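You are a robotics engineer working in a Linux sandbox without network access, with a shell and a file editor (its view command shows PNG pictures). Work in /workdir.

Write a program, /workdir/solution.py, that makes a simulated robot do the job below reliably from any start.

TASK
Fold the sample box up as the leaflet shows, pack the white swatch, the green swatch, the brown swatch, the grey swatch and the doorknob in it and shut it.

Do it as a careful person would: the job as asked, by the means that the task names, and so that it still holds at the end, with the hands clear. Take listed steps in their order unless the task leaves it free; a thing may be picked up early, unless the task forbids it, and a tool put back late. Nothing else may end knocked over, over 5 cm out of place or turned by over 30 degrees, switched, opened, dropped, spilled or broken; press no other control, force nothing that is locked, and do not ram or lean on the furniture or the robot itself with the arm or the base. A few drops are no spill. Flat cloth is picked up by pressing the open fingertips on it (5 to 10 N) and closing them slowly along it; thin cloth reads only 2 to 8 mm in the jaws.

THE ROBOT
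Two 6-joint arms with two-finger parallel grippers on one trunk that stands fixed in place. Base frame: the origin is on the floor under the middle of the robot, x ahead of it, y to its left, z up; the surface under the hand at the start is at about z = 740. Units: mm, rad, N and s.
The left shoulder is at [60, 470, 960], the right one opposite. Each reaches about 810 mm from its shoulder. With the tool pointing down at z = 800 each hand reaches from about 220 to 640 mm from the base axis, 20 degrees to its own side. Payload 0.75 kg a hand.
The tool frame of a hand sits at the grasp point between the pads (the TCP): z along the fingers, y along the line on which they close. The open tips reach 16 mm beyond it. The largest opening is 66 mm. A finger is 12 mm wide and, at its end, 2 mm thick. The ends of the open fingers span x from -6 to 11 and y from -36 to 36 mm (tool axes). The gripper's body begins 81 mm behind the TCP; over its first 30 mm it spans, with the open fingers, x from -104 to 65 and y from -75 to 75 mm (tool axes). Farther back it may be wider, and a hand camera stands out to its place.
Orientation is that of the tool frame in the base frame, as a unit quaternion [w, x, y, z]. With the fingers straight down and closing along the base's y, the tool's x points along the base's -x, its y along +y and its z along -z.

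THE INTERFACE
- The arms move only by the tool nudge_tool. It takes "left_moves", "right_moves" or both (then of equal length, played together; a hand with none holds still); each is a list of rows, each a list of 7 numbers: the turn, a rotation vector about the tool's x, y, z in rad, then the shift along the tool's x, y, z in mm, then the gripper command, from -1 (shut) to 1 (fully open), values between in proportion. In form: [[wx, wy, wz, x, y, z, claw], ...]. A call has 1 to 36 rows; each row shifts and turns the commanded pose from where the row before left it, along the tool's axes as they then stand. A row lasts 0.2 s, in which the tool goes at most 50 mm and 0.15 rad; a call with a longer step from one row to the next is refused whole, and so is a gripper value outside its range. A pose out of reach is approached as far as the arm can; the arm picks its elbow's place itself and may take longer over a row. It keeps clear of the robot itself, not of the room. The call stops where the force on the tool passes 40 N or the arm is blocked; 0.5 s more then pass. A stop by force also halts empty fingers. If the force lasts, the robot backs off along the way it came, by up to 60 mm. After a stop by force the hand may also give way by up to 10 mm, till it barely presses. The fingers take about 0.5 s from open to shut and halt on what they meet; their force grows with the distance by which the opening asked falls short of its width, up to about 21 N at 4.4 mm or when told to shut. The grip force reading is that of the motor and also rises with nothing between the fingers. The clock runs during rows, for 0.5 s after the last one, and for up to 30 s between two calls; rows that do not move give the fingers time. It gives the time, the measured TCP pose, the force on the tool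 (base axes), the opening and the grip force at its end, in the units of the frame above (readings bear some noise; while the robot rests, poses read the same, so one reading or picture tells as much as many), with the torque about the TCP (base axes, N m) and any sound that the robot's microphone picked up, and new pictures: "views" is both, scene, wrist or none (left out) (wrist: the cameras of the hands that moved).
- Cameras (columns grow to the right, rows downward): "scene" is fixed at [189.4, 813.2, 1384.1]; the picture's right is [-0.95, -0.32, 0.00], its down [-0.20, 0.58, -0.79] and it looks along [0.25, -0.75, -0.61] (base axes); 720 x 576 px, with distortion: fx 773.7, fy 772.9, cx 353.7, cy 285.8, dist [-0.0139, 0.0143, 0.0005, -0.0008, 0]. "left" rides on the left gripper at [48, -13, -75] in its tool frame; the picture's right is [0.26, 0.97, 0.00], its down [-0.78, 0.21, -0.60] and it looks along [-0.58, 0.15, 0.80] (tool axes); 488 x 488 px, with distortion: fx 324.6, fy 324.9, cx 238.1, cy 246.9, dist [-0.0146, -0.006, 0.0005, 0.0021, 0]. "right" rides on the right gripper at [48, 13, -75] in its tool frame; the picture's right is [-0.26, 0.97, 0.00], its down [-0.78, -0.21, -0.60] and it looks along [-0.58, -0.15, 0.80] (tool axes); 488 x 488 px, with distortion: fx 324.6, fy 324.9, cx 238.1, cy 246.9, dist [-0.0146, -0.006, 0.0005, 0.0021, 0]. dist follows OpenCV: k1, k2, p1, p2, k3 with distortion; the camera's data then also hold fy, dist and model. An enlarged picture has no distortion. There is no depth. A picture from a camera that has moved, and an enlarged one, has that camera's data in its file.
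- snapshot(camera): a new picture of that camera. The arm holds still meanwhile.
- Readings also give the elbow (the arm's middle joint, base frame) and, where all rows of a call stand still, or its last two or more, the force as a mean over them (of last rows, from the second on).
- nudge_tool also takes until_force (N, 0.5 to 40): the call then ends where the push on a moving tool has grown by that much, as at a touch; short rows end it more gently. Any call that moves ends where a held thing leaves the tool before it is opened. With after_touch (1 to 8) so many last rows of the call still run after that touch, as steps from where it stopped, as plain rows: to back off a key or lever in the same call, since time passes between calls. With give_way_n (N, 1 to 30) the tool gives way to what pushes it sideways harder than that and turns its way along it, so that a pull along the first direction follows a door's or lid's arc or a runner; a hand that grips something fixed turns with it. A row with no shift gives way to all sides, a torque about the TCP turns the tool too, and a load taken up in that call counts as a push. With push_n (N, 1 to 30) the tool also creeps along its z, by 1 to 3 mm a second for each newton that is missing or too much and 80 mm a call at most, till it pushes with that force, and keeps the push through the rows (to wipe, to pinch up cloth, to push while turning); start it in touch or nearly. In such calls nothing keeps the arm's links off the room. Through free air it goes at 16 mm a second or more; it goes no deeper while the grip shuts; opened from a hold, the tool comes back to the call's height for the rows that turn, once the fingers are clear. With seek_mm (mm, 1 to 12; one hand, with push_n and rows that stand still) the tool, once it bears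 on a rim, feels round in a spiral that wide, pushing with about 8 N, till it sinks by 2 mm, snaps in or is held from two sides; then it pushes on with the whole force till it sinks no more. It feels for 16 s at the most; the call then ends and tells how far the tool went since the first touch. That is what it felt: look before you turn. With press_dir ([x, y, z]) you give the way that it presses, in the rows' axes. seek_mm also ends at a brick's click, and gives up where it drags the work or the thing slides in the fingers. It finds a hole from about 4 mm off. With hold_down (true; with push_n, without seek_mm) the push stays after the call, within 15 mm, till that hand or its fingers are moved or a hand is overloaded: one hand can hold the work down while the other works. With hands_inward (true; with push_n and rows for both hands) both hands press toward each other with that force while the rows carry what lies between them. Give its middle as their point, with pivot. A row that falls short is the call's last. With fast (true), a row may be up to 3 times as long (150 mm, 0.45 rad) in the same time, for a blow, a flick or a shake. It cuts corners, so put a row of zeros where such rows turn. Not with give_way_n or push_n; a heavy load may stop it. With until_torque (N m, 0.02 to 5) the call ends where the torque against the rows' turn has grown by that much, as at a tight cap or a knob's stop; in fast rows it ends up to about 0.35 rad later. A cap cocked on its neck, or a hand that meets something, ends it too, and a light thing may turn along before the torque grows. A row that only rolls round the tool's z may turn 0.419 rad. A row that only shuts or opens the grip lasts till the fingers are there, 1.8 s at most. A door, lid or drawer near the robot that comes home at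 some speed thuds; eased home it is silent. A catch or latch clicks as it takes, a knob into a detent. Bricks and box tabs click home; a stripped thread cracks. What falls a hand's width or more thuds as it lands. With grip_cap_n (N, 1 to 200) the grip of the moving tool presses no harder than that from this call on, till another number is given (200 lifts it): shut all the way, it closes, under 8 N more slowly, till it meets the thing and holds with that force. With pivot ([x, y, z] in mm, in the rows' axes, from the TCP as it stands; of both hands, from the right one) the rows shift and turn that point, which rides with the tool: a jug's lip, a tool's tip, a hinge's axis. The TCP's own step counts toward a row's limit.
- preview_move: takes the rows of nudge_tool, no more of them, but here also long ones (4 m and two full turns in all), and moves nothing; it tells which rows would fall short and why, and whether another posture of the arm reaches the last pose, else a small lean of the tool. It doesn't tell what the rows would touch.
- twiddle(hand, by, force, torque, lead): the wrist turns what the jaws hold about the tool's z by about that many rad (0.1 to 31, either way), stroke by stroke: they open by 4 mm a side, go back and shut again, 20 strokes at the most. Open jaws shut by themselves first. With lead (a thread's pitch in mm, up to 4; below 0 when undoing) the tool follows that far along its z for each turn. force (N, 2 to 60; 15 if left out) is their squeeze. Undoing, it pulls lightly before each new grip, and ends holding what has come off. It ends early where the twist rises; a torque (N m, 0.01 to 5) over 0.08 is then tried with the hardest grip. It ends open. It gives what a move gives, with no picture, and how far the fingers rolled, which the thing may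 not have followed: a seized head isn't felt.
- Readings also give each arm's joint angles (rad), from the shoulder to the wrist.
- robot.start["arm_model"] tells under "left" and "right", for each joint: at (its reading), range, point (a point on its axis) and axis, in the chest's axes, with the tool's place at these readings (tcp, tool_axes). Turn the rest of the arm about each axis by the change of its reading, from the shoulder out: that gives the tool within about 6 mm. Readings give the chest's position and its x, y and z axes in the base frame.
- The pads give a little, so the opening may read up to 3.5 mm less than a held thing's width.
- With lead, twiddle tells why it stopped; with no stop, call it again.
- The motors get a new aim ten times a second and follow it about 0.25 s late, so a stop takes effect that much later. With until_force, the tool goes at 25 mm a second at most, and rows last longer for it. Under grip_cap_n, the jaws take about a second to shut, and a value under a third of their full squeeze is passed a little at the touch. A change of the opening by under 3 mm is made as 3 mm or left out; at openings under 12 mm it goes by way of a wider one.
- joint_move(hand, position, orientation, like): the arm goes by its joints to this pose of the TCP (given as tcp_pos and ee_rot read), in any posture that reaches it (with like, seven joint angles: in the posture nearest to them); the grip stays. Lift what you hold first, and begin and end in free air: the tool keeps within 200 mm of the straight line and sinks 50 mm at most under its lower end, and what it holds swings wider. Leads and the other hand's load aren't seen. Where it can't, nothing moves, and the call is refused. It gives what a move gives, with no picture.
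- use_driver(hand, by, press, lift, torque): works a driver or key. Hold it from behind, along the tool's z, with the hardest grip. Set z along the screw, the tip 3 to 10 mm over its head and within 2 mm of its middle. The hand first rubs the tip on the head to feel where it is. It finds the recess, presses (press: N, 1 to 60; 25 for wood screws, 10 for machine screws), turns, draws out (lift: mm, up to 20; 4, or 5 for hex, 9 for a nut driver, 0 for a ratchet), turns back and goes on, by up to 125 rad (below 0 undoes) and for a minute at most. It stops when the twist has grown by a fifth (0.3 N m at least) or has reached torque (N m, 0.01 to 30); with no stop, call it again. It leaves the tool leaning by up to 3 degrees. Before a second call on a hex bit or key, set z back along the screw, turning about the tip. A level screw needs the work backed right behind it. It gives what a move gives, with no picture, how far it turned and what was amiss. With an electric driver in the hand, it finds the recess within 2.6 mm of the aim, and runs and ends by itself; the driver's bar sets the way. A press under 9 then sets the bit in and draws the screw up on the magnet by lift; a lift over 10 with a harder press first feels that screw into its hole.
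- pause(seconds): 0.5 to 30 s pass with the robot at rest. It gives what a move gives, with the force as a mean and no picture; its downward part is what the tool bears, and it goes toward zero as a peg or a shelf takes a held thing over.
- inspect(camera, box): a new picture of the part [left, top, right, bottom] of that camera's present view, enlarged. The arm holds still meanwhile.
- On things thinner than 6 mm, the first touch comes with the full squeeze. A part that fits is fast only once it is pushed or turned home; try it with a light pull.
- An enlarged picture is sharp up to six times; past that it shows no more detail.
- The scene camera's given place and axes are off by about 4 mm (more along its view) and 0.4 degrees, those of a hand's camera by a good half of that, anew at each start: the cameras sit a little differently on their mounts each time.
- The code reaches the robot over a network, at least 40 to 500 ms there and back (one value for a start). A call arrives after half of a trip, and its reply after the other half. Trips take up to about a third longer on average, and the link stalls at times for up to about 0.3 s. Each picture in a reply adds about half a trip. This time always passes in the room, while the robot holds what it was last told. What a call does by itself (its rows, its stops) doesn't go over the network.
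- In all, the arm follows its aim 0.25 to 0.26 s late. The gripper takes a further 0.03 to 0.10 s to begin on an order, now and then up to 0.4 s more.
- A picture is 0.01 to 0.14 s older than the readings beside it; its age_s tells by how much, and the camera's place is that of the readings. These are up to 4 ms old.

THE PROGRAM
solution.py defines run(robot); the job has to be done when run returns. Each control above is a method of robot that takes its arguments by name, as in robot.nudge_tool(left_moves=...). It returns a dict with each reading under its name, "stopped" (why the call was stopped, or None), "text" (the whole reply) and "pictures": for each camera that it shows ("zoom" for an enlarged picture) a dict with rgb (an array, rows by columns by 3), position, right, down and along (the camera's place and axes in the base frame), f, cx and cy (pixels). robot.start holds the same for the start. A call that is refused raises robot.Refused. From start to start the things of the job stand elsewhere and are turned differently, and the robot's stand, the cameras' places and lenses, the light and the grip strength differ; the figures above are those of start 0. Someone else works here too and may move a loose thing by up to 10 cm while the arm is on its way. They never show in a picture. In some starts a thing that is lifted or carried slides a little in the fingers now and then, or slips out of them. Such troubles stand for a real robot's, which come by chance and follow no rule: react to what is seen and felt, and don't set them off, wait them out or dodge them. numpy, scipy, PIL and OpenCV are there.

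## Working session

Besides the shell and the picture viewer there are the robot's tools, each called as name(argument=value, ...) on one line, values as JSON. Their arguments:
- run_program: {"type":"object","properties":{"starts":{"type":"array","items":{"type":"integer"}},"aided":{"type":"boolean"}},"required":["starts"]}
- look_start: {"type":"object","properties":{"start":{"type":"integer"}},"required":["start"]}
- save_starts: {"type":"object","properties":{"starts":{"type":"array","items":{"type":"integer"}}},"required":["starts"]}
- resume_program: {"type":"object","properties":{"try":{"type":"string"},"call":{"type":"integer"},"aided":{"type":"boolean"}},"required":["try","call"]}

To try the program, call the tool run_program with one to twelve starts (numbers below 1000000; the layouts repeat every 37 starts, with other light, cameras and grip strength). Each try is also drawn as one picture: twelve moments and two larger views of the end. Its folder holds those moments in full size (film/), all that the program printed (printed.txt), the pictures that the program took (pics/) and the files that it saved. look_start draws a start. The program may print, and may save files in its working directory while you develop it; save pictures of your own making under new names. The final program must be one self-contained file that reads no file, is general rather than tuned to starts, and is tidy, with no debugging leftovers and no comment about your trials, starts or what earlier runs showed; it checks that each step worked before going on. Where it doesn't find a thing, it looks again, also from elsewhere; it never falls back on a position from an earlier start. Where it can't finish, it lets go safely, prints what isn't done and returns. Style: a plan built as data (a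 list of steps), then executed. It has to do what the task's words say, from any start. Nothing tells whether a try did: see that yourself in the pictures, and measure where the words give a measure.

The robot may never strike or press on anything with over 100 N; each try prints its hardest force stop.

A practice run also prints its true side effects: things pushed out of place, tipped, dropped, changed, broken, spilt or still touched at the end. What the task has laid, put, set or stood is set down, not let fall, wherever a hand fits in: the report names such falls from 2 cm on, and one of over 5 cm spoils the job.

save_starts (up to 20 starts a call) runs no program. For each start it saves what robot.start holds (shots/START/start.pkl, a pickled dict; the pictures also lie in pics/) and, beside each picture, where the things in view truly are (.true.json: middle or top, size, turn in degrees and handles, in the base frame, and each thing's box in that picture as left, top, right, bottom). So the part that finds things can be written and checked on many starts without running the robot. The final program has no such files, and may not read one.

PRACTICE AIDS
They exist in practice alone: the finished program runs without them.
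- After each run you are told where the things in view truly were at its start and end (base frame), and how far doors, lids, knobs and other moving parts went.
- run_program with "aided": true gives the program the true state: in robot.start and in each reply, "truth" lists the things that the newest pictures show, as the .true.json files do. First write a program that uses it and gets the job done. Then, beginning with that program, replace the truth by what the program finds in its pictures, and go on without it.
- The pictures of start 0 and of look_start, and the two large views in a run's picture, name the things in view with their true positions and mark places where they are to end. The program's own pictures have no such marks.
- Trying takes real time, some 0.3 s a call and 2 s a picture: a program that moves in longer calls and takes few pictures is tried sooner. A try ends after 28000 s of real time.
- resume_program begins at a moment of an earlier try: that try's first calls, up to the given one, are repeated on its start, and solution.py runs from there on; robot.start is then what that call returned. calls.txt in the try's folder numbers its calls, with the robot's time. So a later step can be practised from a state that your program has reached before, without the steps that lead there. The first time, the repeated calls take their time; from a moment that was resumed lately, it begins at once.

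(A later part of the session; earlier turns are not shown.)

```bash
cd /workdir
cat src/c_arm.py
```

```text
# ---------------------------------------------------------------------------- the arms

SHOULDER = {'left': np.array([60.0, 470, 960]), 'right': np.array([60.0, -470, 960])}
JOINT_SIGN = {'left': np.array([-1, 1, 1, -1, 1, -1.0]), 'right': np.ones(6)}
JOINT_MIN = np.array([-3.054, -1.815, 0.035, -3.054, -1.8326, -3.054])
JOINT_MAX = np.array([3.054, 1.2217, 3.1067, 3.054, 2.199, 3.054])
JOINT_STIFFNESS = np.array([110e3, 280e3, 300e3, 80e3, 80e3, 20e3])
UPPER_ARM, FOREARM, HAND_LENGTH, ELBOW_BEND = 305.86, 300.0, 199.74, 0.196
TIP, TIP_CENTRE = 15.5, 3.7
OPEN = 66.0
FINGER = np.array([(-31, 6, -53), (-3, 0, TIP), (9, 0, TIP), (23, 6, -52), (25, 28, -62),
                   (20, 23, -35), (9, 3, TIP), (-3, 3, TIP), (-24, 23, -35), (-31, 28, -62)])
FINGERTIP = np.array([(-5.1, 0.6, 0.5), (-1.3, -0.2, 16), (8.8, -0.1, 16), (13.2, 5.5, -1)])


def chain(hand, q):
    """The tool's frame, and a point and the axis of each joint."""
    base = rot_z(q[0])
    shoulder = SHOULDER[hand]
    elbow = shoulder + base @ rot_y(q[1] + ELBOW_BEND)[:, 2] * UPPER_ARM
    fore = base @ rot_y(q[1] + q[2])
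    wrist = elbow + fore[:, 2] * FOREARM
    rolled = fore @ rot_z(q[3])
    axes = rolled @ rot_y(q[4]) @ rot_z(q[5])
    return (pose(axes, wrist + axes[:, 2] * HAND_LENGTH),
            np.array([shoulder, shoulder, elbow, wrist, wrist, wrist]),
            np.array([base[:, 2], base[:, 1], base[:, 1], fore[:, 2], rolled[:, 1], axes[:, 2]]))


def forward(hand, q):
    return chain(hand, q)[0]


def jacobian(hand, q):
    tool, points, axes = chain(hand, q)
    return np.vstack([np.cross(axes, tool[:3, 3] - points).T, axes.T])


def solve_joints(hand, tool):
    """The joint angles, elbow up and wrist bent down, that give a tool frame; None if out of reach."""
    wrist = tool[:3, 3] - tool[:3, 2] * HAND_LENGTH - SHOULDER[hand]
    span = norm(wrist)
    if span > UPPER_ARM + FOREARM - 0.5:
        return None
    heading, slope = np.arctan2(wrist[1], wrist[0]), np.arctan2(norm(wrist[:2]), wrist[2])
    upper = slope - np.arccos((UPPER_ARM ** 2 + span ** 2 - FOREARM ** 2) / (2 * UPPER_ARM * span))
    fore = slope + np.arccos((FOREARM ** 2 + span ** 2 - UPPER_ARM ** 2) / (2 * FOREARM * span))
    rest = (rot_z(heading) @ rot_y(fore)).T @ tool[:3, :3]
    return np.array([heading, upper - ELBOW_BEND, fore - upper + ELBOW_BEND,
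                     np.arctan2(rest[1, 2], rest[0, 2]), np.arccos(np.clip(rest[2, 2], -1, 1)),
                     np.arctan2(rest[2, 1], -rest[2, 0])])


def droop(hand, q):
    """How far each joint hangs under the arm's weight, and the friction that this load adds."""
    tool, points, axes = chain(hand, q)
    upper, fore = unit(points[2] - points[1]), unit(points[3] - points[2])
    upper_x, fore_x = np.cross(axes[1], upper), np.cross(axes[4], fore)
    x, z = tool[:3, 0], tool[:3, 2]
    levers = np.array([
        0 * z, -1.155 * upper - 0.294 * upper_x - 0.413 * fore - 0.076 * fore_x - 0.2 * z - 0.037 * x,
        -0.255 * fore + 0.216 * fore_x - 0.071 * z + 0.196 * x, -0.424 * z + 0.06 * x,
        -0.084 * z - 0.039 * x, -0.257 * x])
    friction = 1.188 * (np.cross(0.5 * upper + 0.3 * fore, axes[1])[2] - 0.6)
    return np.cross(levers, axes)[:, 2] * DEG, np.array([0, friction, 0, 0, 0, 0]) * DEG


def read_tool(reply, hand):
    w, x, y, z = reply[f'{hand}_ee_rot']
    return pose(Rotation.from_quat([x, y, z, w]).as_matrix(), reply[f'{hand}_tcp_pos'])


def read_joints(reply, hand):
    """The joint readings, refined by the more finely read tool pose."""
    q = np.delete(np.array(reply[f'{hand}_joint angles']), 2) * JOINT_SIGN[hand]
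    read, model = read_tool(reply, hand), forward(hand, q)
    miss = np.r_[read[:3, 3] - model[:3, 3], rotvec(read[:3, :3] @ model[:3, :3].T)]
    weight = np.array([0.015] * 3 + [1] * 3)
    system = np.vstack([jacobian(hand, q) * weight[:, None], np.eye(6)])
    return q + np.linalg.lstsq(system, np.r_[miss * weight, np.zeros(6)], rcond=None)[0]


def camera_frame(picture):
    return pose(np.column_stack([picture[k] for k in ('right', 'down', 'along')]), picture['position'])


@dataclass
class Way:
    """A waypoint: the tool's true frame, the opening, and the force that the hand leans with.

    A frame or an opening of None stays as it is. It takes steps of at most `step`, `rows` at least.
    """
    tool: np.ndarray = None
    width: float = None
    force: np.ndarray = (0, 0, 0)
    step: float = None
    rows: int = 1


class Arm:
    """One soft arm: turns true tool frames into rows, allowing for its errors, droop and friction.

    `error` holds the joints' offsets and gains, the shift of the base, and the turn and shift of
    the camera on its mount. Pictures refine it; `learn` refines the friction from the readings.
    """
    SPREAD = np.r_[np.array([2, 1.2, 1.2, 4, 2, 4]) * DEG, [0.004] * 6, [1.0] * 3,
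                   [0.2 * DEG] * 3, [1.7, 1.7, 3.0]]
    BIAS_SPREAD = np.array([0.09, 0.09, 0.14, 0.18, 0.16, 0.2]) * DEG
    PIVOT = np.array([380, 0, 850.0])

    def __init__(self, hand, reply, error):
        self.hand, self.error = hand, error
        self.middle = np.array([0.9 * JOINT_SIGN[hand][0], 0.4, 1.6, 0, 1.1, 0])
        self.mount = inverse(read_tool(reply, hand)) @ camera_frame(reply['pictures'][hand])
        self.q = read_joints(reply, hand)
        self.target, self.leaning, self.sent = self.q.copy(), self.q.copy(), self.q.copy()
        self.command = forward(hand, self.q + droop(hand, self.q)[0])
        self.width, self.force = OPEN, np.zeros(3)
        self.play = np.array([0.29, 0.79, 0.46, 0.14, 0.11, 0.31]) * DEG
        self.lead, self.bias = np.zeros(6), np.zeros(6)
        play_spread = np.array([0.05, 0.08, 0.06, 0.04, 0.03, 0.06]) * DEG
        self.doubt = np.diag(np.r_[[3.0] * 3, [0.4 * DEG] * 3, play_spread, self.BIAS_SPREAD] ** 2)

    def tool(self, q=None, error=None):
        """The true tool frame at these joint readings."""
        q, error = self.q if q is None else q, self.error if error is None else error
        return moved(forward(self.hand, q + error[:6] + error[6:12] * (q - self.middle)), error[12:15])

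    def camera(self, q, error):
        return self.tool(q, error) @ self.mount @ from_twist(error[15:])

    def goal(self):
        return self.tool(self.target)

    def joints(self, tool):
        """The joint readings at which the tool truly has this frame; None if there are none."""
        q = solve_joints(self.hand, moved(tool, -self.error[12:15]))
        if q is None:
            return None
        q = (q - self.error[:6] + self.error[6:12] * self.middle) / (1 + self.error[6:12])
        return q if (q > JOINT_MIN + 0.01).all() and (q < JOINT_MAX - 0.01).all() else None

    def reaches(self, tool):
        return self.joints(tool) is not None

    def schedule(self, ways, step):
        """One (joints, opening, force) for each row on the way through the waypoints."""
        plan, last, q = [], Way(self.goal(), self.width, self.force), self.target
        for way in ways:
            way = replace(way, tool=last.tool if way.tool is None else way.tool,
                          width=last.width if way.width is None else way.width,
                          force=np.array(way.force, float))
            span, size = twist(last.tool, way.tool), way.step or step
            count = max(way.rows, norm(span[3:]) / size, norm(span[:3]) / min(0.115, size / 100))
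            for part in np.linspace(0, 1, int(np.ceil(count)) + 1)[1:]:
                before, q = q, self.joints(last.tool @ from_twist(span * part))
                if q is None or np.abs(q - before).max() > 1.2:
                    raise OutOfReach(f'the {self.hand} arm cannot follow its path')
                plan.append((q, last.width + (way.width - last.width) * part,
                             last.force + (way.force - last.force) * part))
            last = way
        return plan

    def follows(self, ways):
        with suppress(Trouble):
            return bool(self.schedule(ways, 40))
        return False

    def rows_to(self, q, width, force):
        """Rows that aim past the joints' droop and friction, and lean on the tips with the force."""
        self.target, self.width, self.force = q, width, force
        wrench = np.r_[force, np.cross(forward(self.hand, q)[:3, 2] * TIP, force)]
        q = q + jacobian(self.hand, q).T @ wrench / JOINT_STIFFNESS
        self.lead = np.clip(self.lead + (q - self.leaning) / (0.04 * DEG), -1, 1)
        self.leaning = q
        sag, friction = droop(self.hand, q)
        share = np.interp(norm(force), [5, 18], [1, 0.5])
        self.sent = q + sag + (self.play + friction) * self.lead * share + self.bias
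        start, self.command = self.command, forward(self.hand, self.sent)
        span = twist(start, self.command)
        count = int(max(norm(span[:3]) / 0.145, norm(span[3:]) / 48)) + 1
        stages = [start @ from_twist(span * part) for part in np.linspace(0, 1, count + 1)]
        claw = float(np.clip(2 * width / OPEN - 1, -1, 1))
        return [[*map(float, twist(a, b)), claw] for a, b in zip(stages, stages[1:])]

    def set_off(self):
        """Joints that rest short of their aim have to be led that way."""
        short = self.leaning - self.q
        self.lead = np.clip(self.lead + short * (np.abs(short) > 0.1 * DEG) / (0.04 * DEG), -1, 1)

    def stopped(self, commanded, load):
        """A stop has put the commanded pose about where the arm was; the load that it reads tells more."""
        self.command, self.leaning, self.lead = forward(self.hand, commanded), self.q.copy(), np.zeros(6)
        self.doubt[:6, :6] += np.diag([4.0] * 3 + [0.6 * DEG] * 3) ** 2
        by_joint = -0.78 * np.linalg.solve(jacobian(self.hand, self.q).T, np.diag(JOINT_STIFFNESS))[2:3]
        strain = commanded - self.q - droop(self.hand, self.q)[0] - self.bias
        self.correct(np.c_[-by_joint @ self.by_offset(), np.zeros((1, 12))], load - by_joint @ strain, 2.5)

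    def by_offset(self):
        """How far the joints stay behind for an offset of the true command from the assumed one."""
        offset, weight = np.eye(6), np.array([1, 1, 1, 200, 200, 200])[:, None]
        offset[:3, 3:] = np.cross(np.eye(3), self.command[:3, 3] - self.PIVOT).T
        return -np.linalg.pinv(jacobian(self.hand, self.q) * weight, 1e-2) @ (offset * weight)

    def correct(self, model, miss, noise):
        """Kalman step on the command's offset, the joints' play and a local bias."""
        gain = self.doubt @ model.T @ np.linalg.inv(model @ self.doubt @ model.T + np.eye(len(miss)) * noise ** 2)
        change = gain @ miss
        self.doubt = self.doubt - gain @ model @ self.doubt
        turn = rot(change[3:6])
        self.command = pose(turn, self.PIVOT + change[:3] - turn @ self.PIVOT) @ self.command
        self.play, self.bias = self.play + change[6:12], self.bias + change[12:]

    def learn(self, before, free):
        """Learns from where the joints have come to rest after a move through free air."""
        keep = np.exp(-norm(self.q - before) / 0.7)
        fade = np.r_[np.ones(12), [keep] * 6]
        drift = np.r_[np.array([0.3] * 3 + [0.04 * DEG] * 3) ** 2 * (1 - keep), np.zeros(6),
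                      self.BIAS_SPREAD ** 2 * (1 - keep ** 2)]
        self.bias = self.bias * keep
        self.doubt = self.doubt * np.outer(fade, fade) + np.diag(drift)
        slid = (np.abs(self.lead) > 0.99) & ((self.q - before) * self.lead > 0.25 * DEG)
        if free and slid.any():
            sag, friction = droop(self.hand, self.q)
            miss = self.sent - self.q - sag - (self.play + friction) * self.lead - self.bias
            self.correct(np.c_[self.by_offset(), np.diag(self.lead), np.eye(6)][slid], miss[slid], 0.08 * DEG)
```

View /workdir/runs/084_start191/film.png

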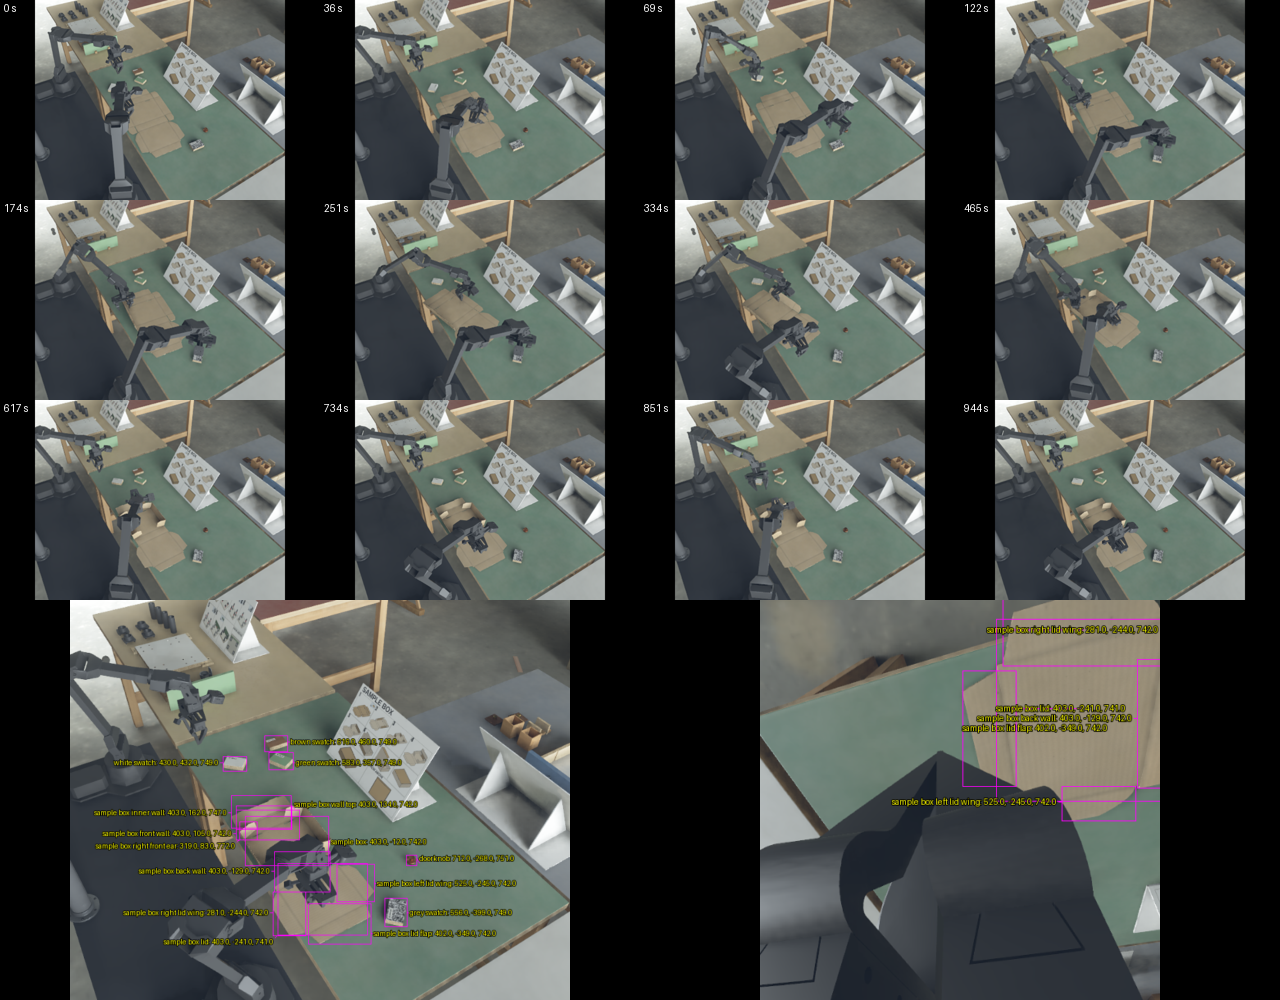

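```bash
cd /workdir; cat src/e_rig.py
```

```text
# ---------------------------------------------------------------------------- moving about

FINGER_BALLS = np.array([(0, 2, 11, 5), (0, 6, -3, 8), (-1, 11, -20, 13), (-3, 15, -42, 19), (-4, 14, -62, 20)])
HAND_BALLS = np.array([(0, -55, -87, 22), (0, -20, -87, 22), (0, 20, -87, 22), (0, 55, -87, 22),
                       (0, 0, -120, 36), (0, 0, -160, 36), (0, 0, -200, 42), (30, 0, -100, 15),
                       (-60, 0, -115, 28), (-95, 0, -117, 28)])
LOAD = np.array([(0, 0, 8), (0, 25, 8), (0, -25, 8), (30, 0, 8), (-30, 0, 8)])
TABLE_TOP = np.array([(x, y, TABLE) for x, y in ((150, -800), (900, -800), (900, 800), (150, 800))])
PLATFORM_EDGE, PLATFORM_TOP, EASEL_FOOT, EASEL_HALF_WIDTH = 180, 833, 615, 345
PLATFORM = np.array([(x, y, PLATFORM_TOP) for x, y in ((-200, -620), (184, -620), (184, 620), (-200, 620))])
SIGHT_LEAN = 17.5 * DEG
BOX_VIEWS = [('left', (0, 60), 0), ('right', (0, -120), 0), ('left', (0, 0), 60), ('right', (0, -60), -60),
             ('left', (-60, 120), -60), ('right', (-60, -200), 60)]
DETOURS = [(0, np.inf), (30, np.inf), (70, np.inf), (30, 480), (70, 480), (130, np.inf), (130, 480), (130, 420),
           (170, 420), (170, 370)]
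HOME = {hand: pose(aim(DOWN, [-1, 0, 0]), [290, 0.8 * SHOULDER[hand][1], 980]) for hand in HANDS}


def hand_balls(tool, width, camera_side=0):
    """Rows of (x, y, z, radius): balls that fill a hand."""
    finger = FINGER_BALLS + [0, width / 2, 0, 0]
    balls = np.vstack([finger, finger * [1, -1, 1, 1], HAND_BALLS, [54, camera_side, -85, 16]])
    return np.c_[place(tool, balls[:, :3]), balls[:, 3]]


def body(arm, tool, q, width):
    """Balls that fill a hand and its arm."""
    shoulder, elbow, wrist = chain(arm.hand, q)[1][1:4]
    parts = np.array([0.2, 0.4, 0.6, 0.8, 1])[:, None]
    return np.vstack([hand_balls(tool, width, arm.mount[1, 3]),
                      np.c_[wrist + (elbow - wrist) * parts, [48, 48, 35, 35, 45]],
                      np.c_[elbow + (shoulder - elbow) * parts, [45] * 5]])


def gap(balls, others):
    if not len(others):
        return np.inf
    return (cdist(balls[:, :3], others[:, :3]) - balls[:, 3:] - others[:, 3]).min()


def room(balls, easel=EASEL_FOOT):
    """The least gap between some balls and the robot's platform, the table and the leaflet's easel."""
    x, y, z, radius = balls.T
    platform = np.hypot(np.maximum(x - PLATFORM_EDGE, 0), np.maximum(z - PLATFORM_TOP, 0)) - radius
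    leaflet = np.maximum(easel + 0.3 * (z - TABLE) - x, np.abs(y) - EASEL_HALF_WIDTH) - radius
    return min(platform.min(), leaflet.min(), (z - TABLE - radius + 8)[radius > 20].min())


def standing_card(box, skip=()):
    points = box.points(skip)
    points = points[points[:, 2] > TABLE + 10]
    return np.c_[points, np.full(len(points), CARD / 2)]


def as_way(item):
    return item if isinstance(item, Way) else Way(item)


Choice = namedtuple('Choice', 'cost hand option balls')


class Rig:
    """Moves the arms about the room and keeps the belief up to date."""

    def __init__(self, robot):
        self.robot, self.reply = robot, robot.start
        self.belief = Belief(robot.start)
        self.arms = self.belief.arms
        self.engaged, self.carrier, self.carried_from = set(), None, None
        self.guesses, self.clicks, self.overreached = [], 0, 0

    @property
    def box(self):
        return self.belief.box()

    def take(self, reply):
        self.reply = reply
        self.clicks += sum(line.count('click') for line in reply['text'].splitlines() if line.startswith('heard'))
        for hand, arm in self.arms.items():
            arm.q = read_joints(reply, hand)

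    def width(self, hand):
        return self.reply[f'{hand}_width']

    def load(self, hand):
        return self.reply[f'{hand}_ft_force'][2]

    def body(self, hand):
        arm = self.arms[hand]
        return body(arm, arm.tool(), arm.q, self.width(hand))

    def wait(self, seconds):
        self.take(self.robot.pause(seconds=seconds))

    def send(self, hand, rows, **options):
        self.take(self.robot.nudge_tool(**{f'{hand}_moves': rows}, **options))

    def move(self, hand, *ways, step=30, hold=1, free=False, grip=200):
        """Takes a hand through waypoints. `free` says that it touches nothing at the end."""
        arm, idle = self.arms[hand], self.arms[OTHER[hand]]
        plan = arm.schedule([as_way(way) for way in ways], step)
        plan, done, before = plan + plan[-1:] * hold, 0, arm.q
        arm.set_off()
        while done < len(plan):
            rows, owners, idle_at = [], [], idle.q
            while done < len(plan) and len(rows) <= 31:
                rows += arm.rows_to(*plan[done])
                owners += [done] * (len(rows) - len(owners))
                done += 1
            self.send(hand, rows, grip_cap_n=grip)
            reason = self.reply['stopped']
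            if reason:
                row = re.search(r'row (\d+)', reason)
                done = owners[min(int(row.group(1)), len(owners)) - 1] if row else owners[-1]
                sag, friction = droop(hand, arm.q)
                play = np.abs(arm.play + friction)
                arm.stopped(np.clip(plan[max(done - 1, 0)][0], arm.q + sag - play, arm.q + sag + play), self.load(hand))
                arm.target, arm.force = arm.q, np.zeros(3)
                idle.stopped(idle_at + droop(idle.hand, idle_at)[0], self.load(idle.hand))
                self.send(idle.hand, idle.rows_to(idle.target, idle.width, idle.force))
                if 'left the tool' not in reason:
                    raise Trouble(f'the {hand} hand met something hard')
                if self.carrier == hand:
                    raise Trouble(f'something slipped out of the {hand} hand')
        if norm(arm.goal()[:3, 3] - arm.tool()[:3, 3]) > 20:
            raise Trouble(f'the {hand} hand did not get where it was sent')
        arm.learn(before, free)

    def press(self, hand, force):
        """Leans on what the hand touches, from where it is."""
        self.arms[hand].target = self.arms[hand].q
        self.move(hand, Way(force=DOWN * force, rows=3))

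    def land(self, hand, tool, force):
        self.move(hand, raised(tool, 14), free=True)
        self.move(hand, raised(tool, -1), step=4)
        self.press(hand, min(force, 10))
        if force > 10:
            self.press(hand, force)

    def leave(self, hand, height):
        """Takes the load off the hand where it is, and lifts it."""
        arm = self.arms[hand]
        arm.target, tool = arm.q, arm.tool()
        self.engaged.discard(hand)
        self.move(hand, Way(tool, rows=2), Way(raised(tool, 8), step=5), raised(tool, height))

    def rate(self, hand, path, width, clear_of, card, easel):
        """What a path costs in joint range and room, and the balls that it sweeps; None if it won't do.

        Each time that a step has overreached, it costs more to come near the ends of the joints' range.
        """
        arm, ways = self.arms[hand], [as_way(way) for way in path]
        joints = [arm.joints(way.tool) for way in ways]
        if any(q is None for q in joints):
            return None
        joints = np.array(joints)
        margin = min((joints - JOINT_MIN).min(), (JOINT_MAX - joints).min(),
                     joints[:, 4].min() - 0.15, (joints[:, 2].min() - 0.35) / 2) / DEG
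        if margin < 1 or np.abs(np.diff(joints, axis=0)).max(initial=0) > 2:
            return None
        balls = np.vstack([body(arm, way.tool, q, width if way.width is None else way.width)
                           for way, q in zip(ways, joints)])
        gaps = np.array([room(balls, easel), gap(balls, clear_of), gap(balls, card)])
        if (gaps < [-10, 5, -6]).any():
            return None
        strain = (0.6 + self.overreached) * max(15 - margin, 0)
        return strain + np.maximum([20, 40, 10] - gaps, 0) @ [1, 0.5, 2], balls

    def choose(self, hands, options, path, width=OPEN, clear_of=(), card=(), easel=EASEL_FOOT):
        """The hand and the option, of a dict of options and their costs, whose path is the easiest."""
        clear_of = np.vstack([np.reshape(clear_of, (-1, 4)), *map(self.body, self.engaged - set(hands))])
        best = None
        for option, cost in sorted(options.items(), key=lambda entry: entry[1]):
            if best and cost >= best.cost:
                break
            ways = path(*option)
            for hand in hands:
                rating = self.rate(hand, ways, width, clear_of, card, easel)
                if rating and (not best or cost + rating[0] < best.cost):
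                    best = Choice(cost + rating[0], hand, option, rating[1])
        if not best:
            raise NoWay('there is no way to reach the place')
        return best

    def route(self, hand, goal, rise, farthest):
        """Frames that lead to the goal by the joints, that far above its higher end and drawn in to an x."""
        arm, ends = self.arms[hand], []
        top = max(arm.goal()[2, 3], goal[2, 3]) + rise
        for end in (arm.goal(), goal):
            high = moved(end, [min(farthest - end[0, 3], 0), 0, top - end[2, 3]])
            ends.append(high if rise and arm.reaches(high) else end)
        first, last = (arm.joints(end) for end in ends)
        if first is None or last is None:
            return None
        frames, floor = [], min(end[2, 3] for end in ends)
        for part in np.linspace(0, 1, int(np.abs(last - first).max() / 0.2) + 3):
            frame = arm.tool(first + (last - first) * part)
            lifted = raised(frame, max(floor - frame[2, 3], 0))
            frames.append(lifted if arm.reaches(lifted) else frame)
        up, down = between(arm.goal(), ends[0], 0.5), between(ends[1], goal, 0.5)
        frames = [up, *frames, down, goal] if rise else frames[1:]
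        return frames if arm.follows([Way(frame) for frame in frames]) else None

    def routes(self, hand, goal):
        routes = list(filter(None, (self.route(hand, goal, *detour) for detour in DETOURS)))
        if not routes:
            raise OutOfReach(f'the {hand} arm cannot reach that far')
        return routes

    def swept(self, hand, frames, width):
        """Balls that fill the room which an arm and its load pass through."""
        arm = self.arms[hand]
        balls = [body(arm, frame, arm.joints(frame), max(arm.width, width or 0)) for frame in frames]
        if self.carrier == hand:
            balls += [np.c_[place(frame, LOAD), [16] * len(LOAD)] for frame in frames]
        return np.vstack(balls)

    def steer(self, hand, routes, width=None):
        """Takes a hand along the freest of some routes."""
        card, other = standing_card(self.box), self.body(OTHER[hand])

        def gaps(frames):
            balls = self.swept(hand, frames, width)
            return np.array([room(balls), gap(balls, card), gap(balls, other)])

        wanted = np.minimum([15, 15, 30], gaps([self.arms[hand].goal(), routes[0][-1]]) - 3)
        lack = [max((wanted - gaps(frames)).max(), 0) for frames in routes]
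        if min(lack) > 15:
            raise Trouble(f'the {hand} arm has no free way')
        self.move(hand, *[Way(frame, width) for frame in routes[np.argmin(lack)]], step=40, free=True)

    def travel(self, hand, goal, width=None):
        """Takes a hand to a frame through free air, and the other one out of its way."""
        routes = self.routes(hand, goal)
        self.make_room(hand, self.swept(hand, routes[0], width))
        self.steer(hand, routes, width)

    def parked(self, hand):
        return norm(self.arms[hand].goal()[:3, 3] - HOME[hand][:3, 3]) < 30

    def park(self, hand):
        if not self.parked(hand):
            self.travel(hand, HOME[hand])

    def make_room(self, hand, balls):
        other = OTHER[hand]
        if other not in self.engaged and not self.parked(other) and gap(balls, self.body(other)) < 45:
            with suppress(Trouble):
                self.steer(other, self.routes(other, HOME[other]))

    def shot(self, name, reply=None):
        """A picture of a camera, new unless a reply is given, with all but the table top and its load blanked out."""
        reply = reply or self.robot.snapshot(camera=name)
        shot = Shot(name, reply['pictures'][name], self.arms[name].q if name in HANDS else None)
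        to_camera, blank = inverse(self.belief.camera(shot)), np.ones(shot.redness.shape, 'u1')
        for slab, value in ((TABLE_TOP, 0), (PLATFORM, 1)):
            slab = clip_near(place(to_camera, slab))
            if len(slab):
                cv2.fillConvexPoly(blank, shot.pixels(slab).astype('i4'), value)
        for hand, arm in self.arms.items():
            if hand == name:
                for side in (-1, 1):
                    corners = (FINGER + [0, self.width(hand) / 2, 0]) * [1, side, 1]
                    pixels = shot.pixels(place(to_camera @ arm.tool(), corners))
                    cv2.fillConvexPoly(blank, cv2.convexHull(pixels.astype('i4')), 1)
                continue
            for *centre, radius in self.body(hand):
                seen = place(to_camera, centre)
                if seen[2] > radius + 20:
                    size = int((radius + 6) * shot.focal[0] / seen[2])
                    cv2.circle(blank, shot.pixels(seen).astype(int).tolist(), size, 1, -1)
        margin = 11 if name == 'scene' or self.belief.gauged else 35
        shot.redness[cv2.dilate(blank, np.ones((margin, margin))) > 0] = np.nan
        return shot

    def view(self, hand, target, distance, roll=None, tilt=10):
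        """Takes a picture in whose open part the target lies, from about that roll and tilt."""
        arm = self.arms[hand]
        heading = np.arctan2(*(target - SHOULDER[hand])[1::-1])

        def path(lean, turn, length):
            line = rot_z(heading) @ rot_y(np.pi - lean * DEG)
            axes = line @ rot_z(turn * DEG) @ rot_y(SIGHT_LEAN)
            return [pose(axes, target - line[:, 2] * length - axes @ arm.mount[:3, 3])]

        roll = np.clip(arm.q[5] / DEG, -60, 60) if roll is None else roll
        options = {(tilt + lean, roll + turn, distance + more): abs(lean) / 8 + abs(turn) / 15 + abs(more) / 20
                   for lean in (-15, 0, 10, 20, 35) for turn in (-90, -45, 0, 45, 90) for more in (-40, 0, 60)}
        choice = self.choose([hand], options, path, card=standing_card(self.box))
        self.travel(hand, path(*choice.option)[0], OPEN)
        return self.shot(hand)

    def foresee(self, folds, spread=5, otherwise=()):
        """Notes the fold angles that a move should leave, and those that it may leave if it fails."""
        self.guesses = [folds, *(otherwise or [{name: self.box.folds[name] for name in folds}])]
        for name, angle in folds.items():
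            self.belief.expect(name, angle, spread)

    def look(self, hand):
        """Refines the box's place and folds from where the hand is; tells whether the picture fits."""
        self.belief.loosen(3, 1)
        return self.belief.see(self.shot(hand), self.guesses)

    def survey(self):
        """Views the box from above with both hands; tells whether two pictures fit."""
        belief, fitting = self.belief, 0
        for hand, (u, v), roll in BOX_VIEWS:
            with suppress(Trouble):
                shot = self.view(hand, place(self.box.frame, [u, v, 30]), 320, roll)
                lost = belief.spread(belief.SPOT.start) > 20
                fitting += bool(belief.see(shot, self.guesses, (130, 30) if lost else (30, 8)))
            if fitting == 2:
                return True
        return False

    def find_box(self):
        """Looks for the box afresh: round where it was, then where the scene camera shows the most card."""
        belief = self.belief
        for hand in HANDS:
            self.park(hand)
        overview = self.shot('scene')
        belief.loosen(50, 12, 5)
        belief.see(overview, self.guesses, (130, 30))
        if self.survey():
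            return
        last_seen = self.box.spot
        belief.mean[belief.SPOT] += belief.search(overview, 320, 45)
        if not self.survey():
            belief.mean[belief.SPOT] = last_seen
            raise Trouble('the box is not to be seen as it should be')

    def check(self, hand):
        """Looks at the box from where the hand is, and from farther off if that shows too little."""
        if self.look(hand):
            return
        for roll in (0, 60, -60):
            shot = self.view(hand, place(self.box.frame, [0, 0, 30]), 280, roll)
            self.belief.loosen(8, 2, 3)
            if self.belief.see(shot, self.guesses, (30, 8)):
                return
        raise Trouble('the box is not where it was')

    def approach(self, hand, hover, width):
        """Takes a hand to hover(), a frame that depends on the box, and looks at the box from there."""
        before = self.box.spot
        self.travel(hand, hover(), width)
        if self.look(hand) is False:
            self.check(hand)
        if norm(self.box.spot[:2] - before[:2]) > 25:
            raise Trouble('the box has moved')
        if norm(hover()[:3, 3] - self.arms[hand].goal()[:3, 3]) > 6:
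            self.travel(hand, hover(), width)

    def let_go(self):
        """Sets down what is carried, and takes both hands off whatever they touch."""
        if self.carrier and self.width(self.carrier) > 20:
            self.travel(self.carrier, raised(self.carried_from, 40))
            self.move(self.carrier, self.carried_from, step=8)
        self.carrier = None
        for hand in sorted(HANDS, key=lambda hand: self.arms[hand].width == 0):
            arm = self.arms[hand]
            if gap(self.body(hand), standing_card(self.box)) > 40 and arm.tool()[2, 3] > TABLE + 90:
                continue
            arm.target, tool = arm.q, arm.tool()
            width = self.width(hand)
            with suppress(Trouble):
                self.move(hand, Way(tool, min(width + 20, OPEN) if width > 1 else 0, rows=3))
                self.move(hand, backed(tool, 60), step=15)
            with suppress(Trouble):
                self.move(hand, raised(arm.goal(), 60))
        self.engaged.clear()
```

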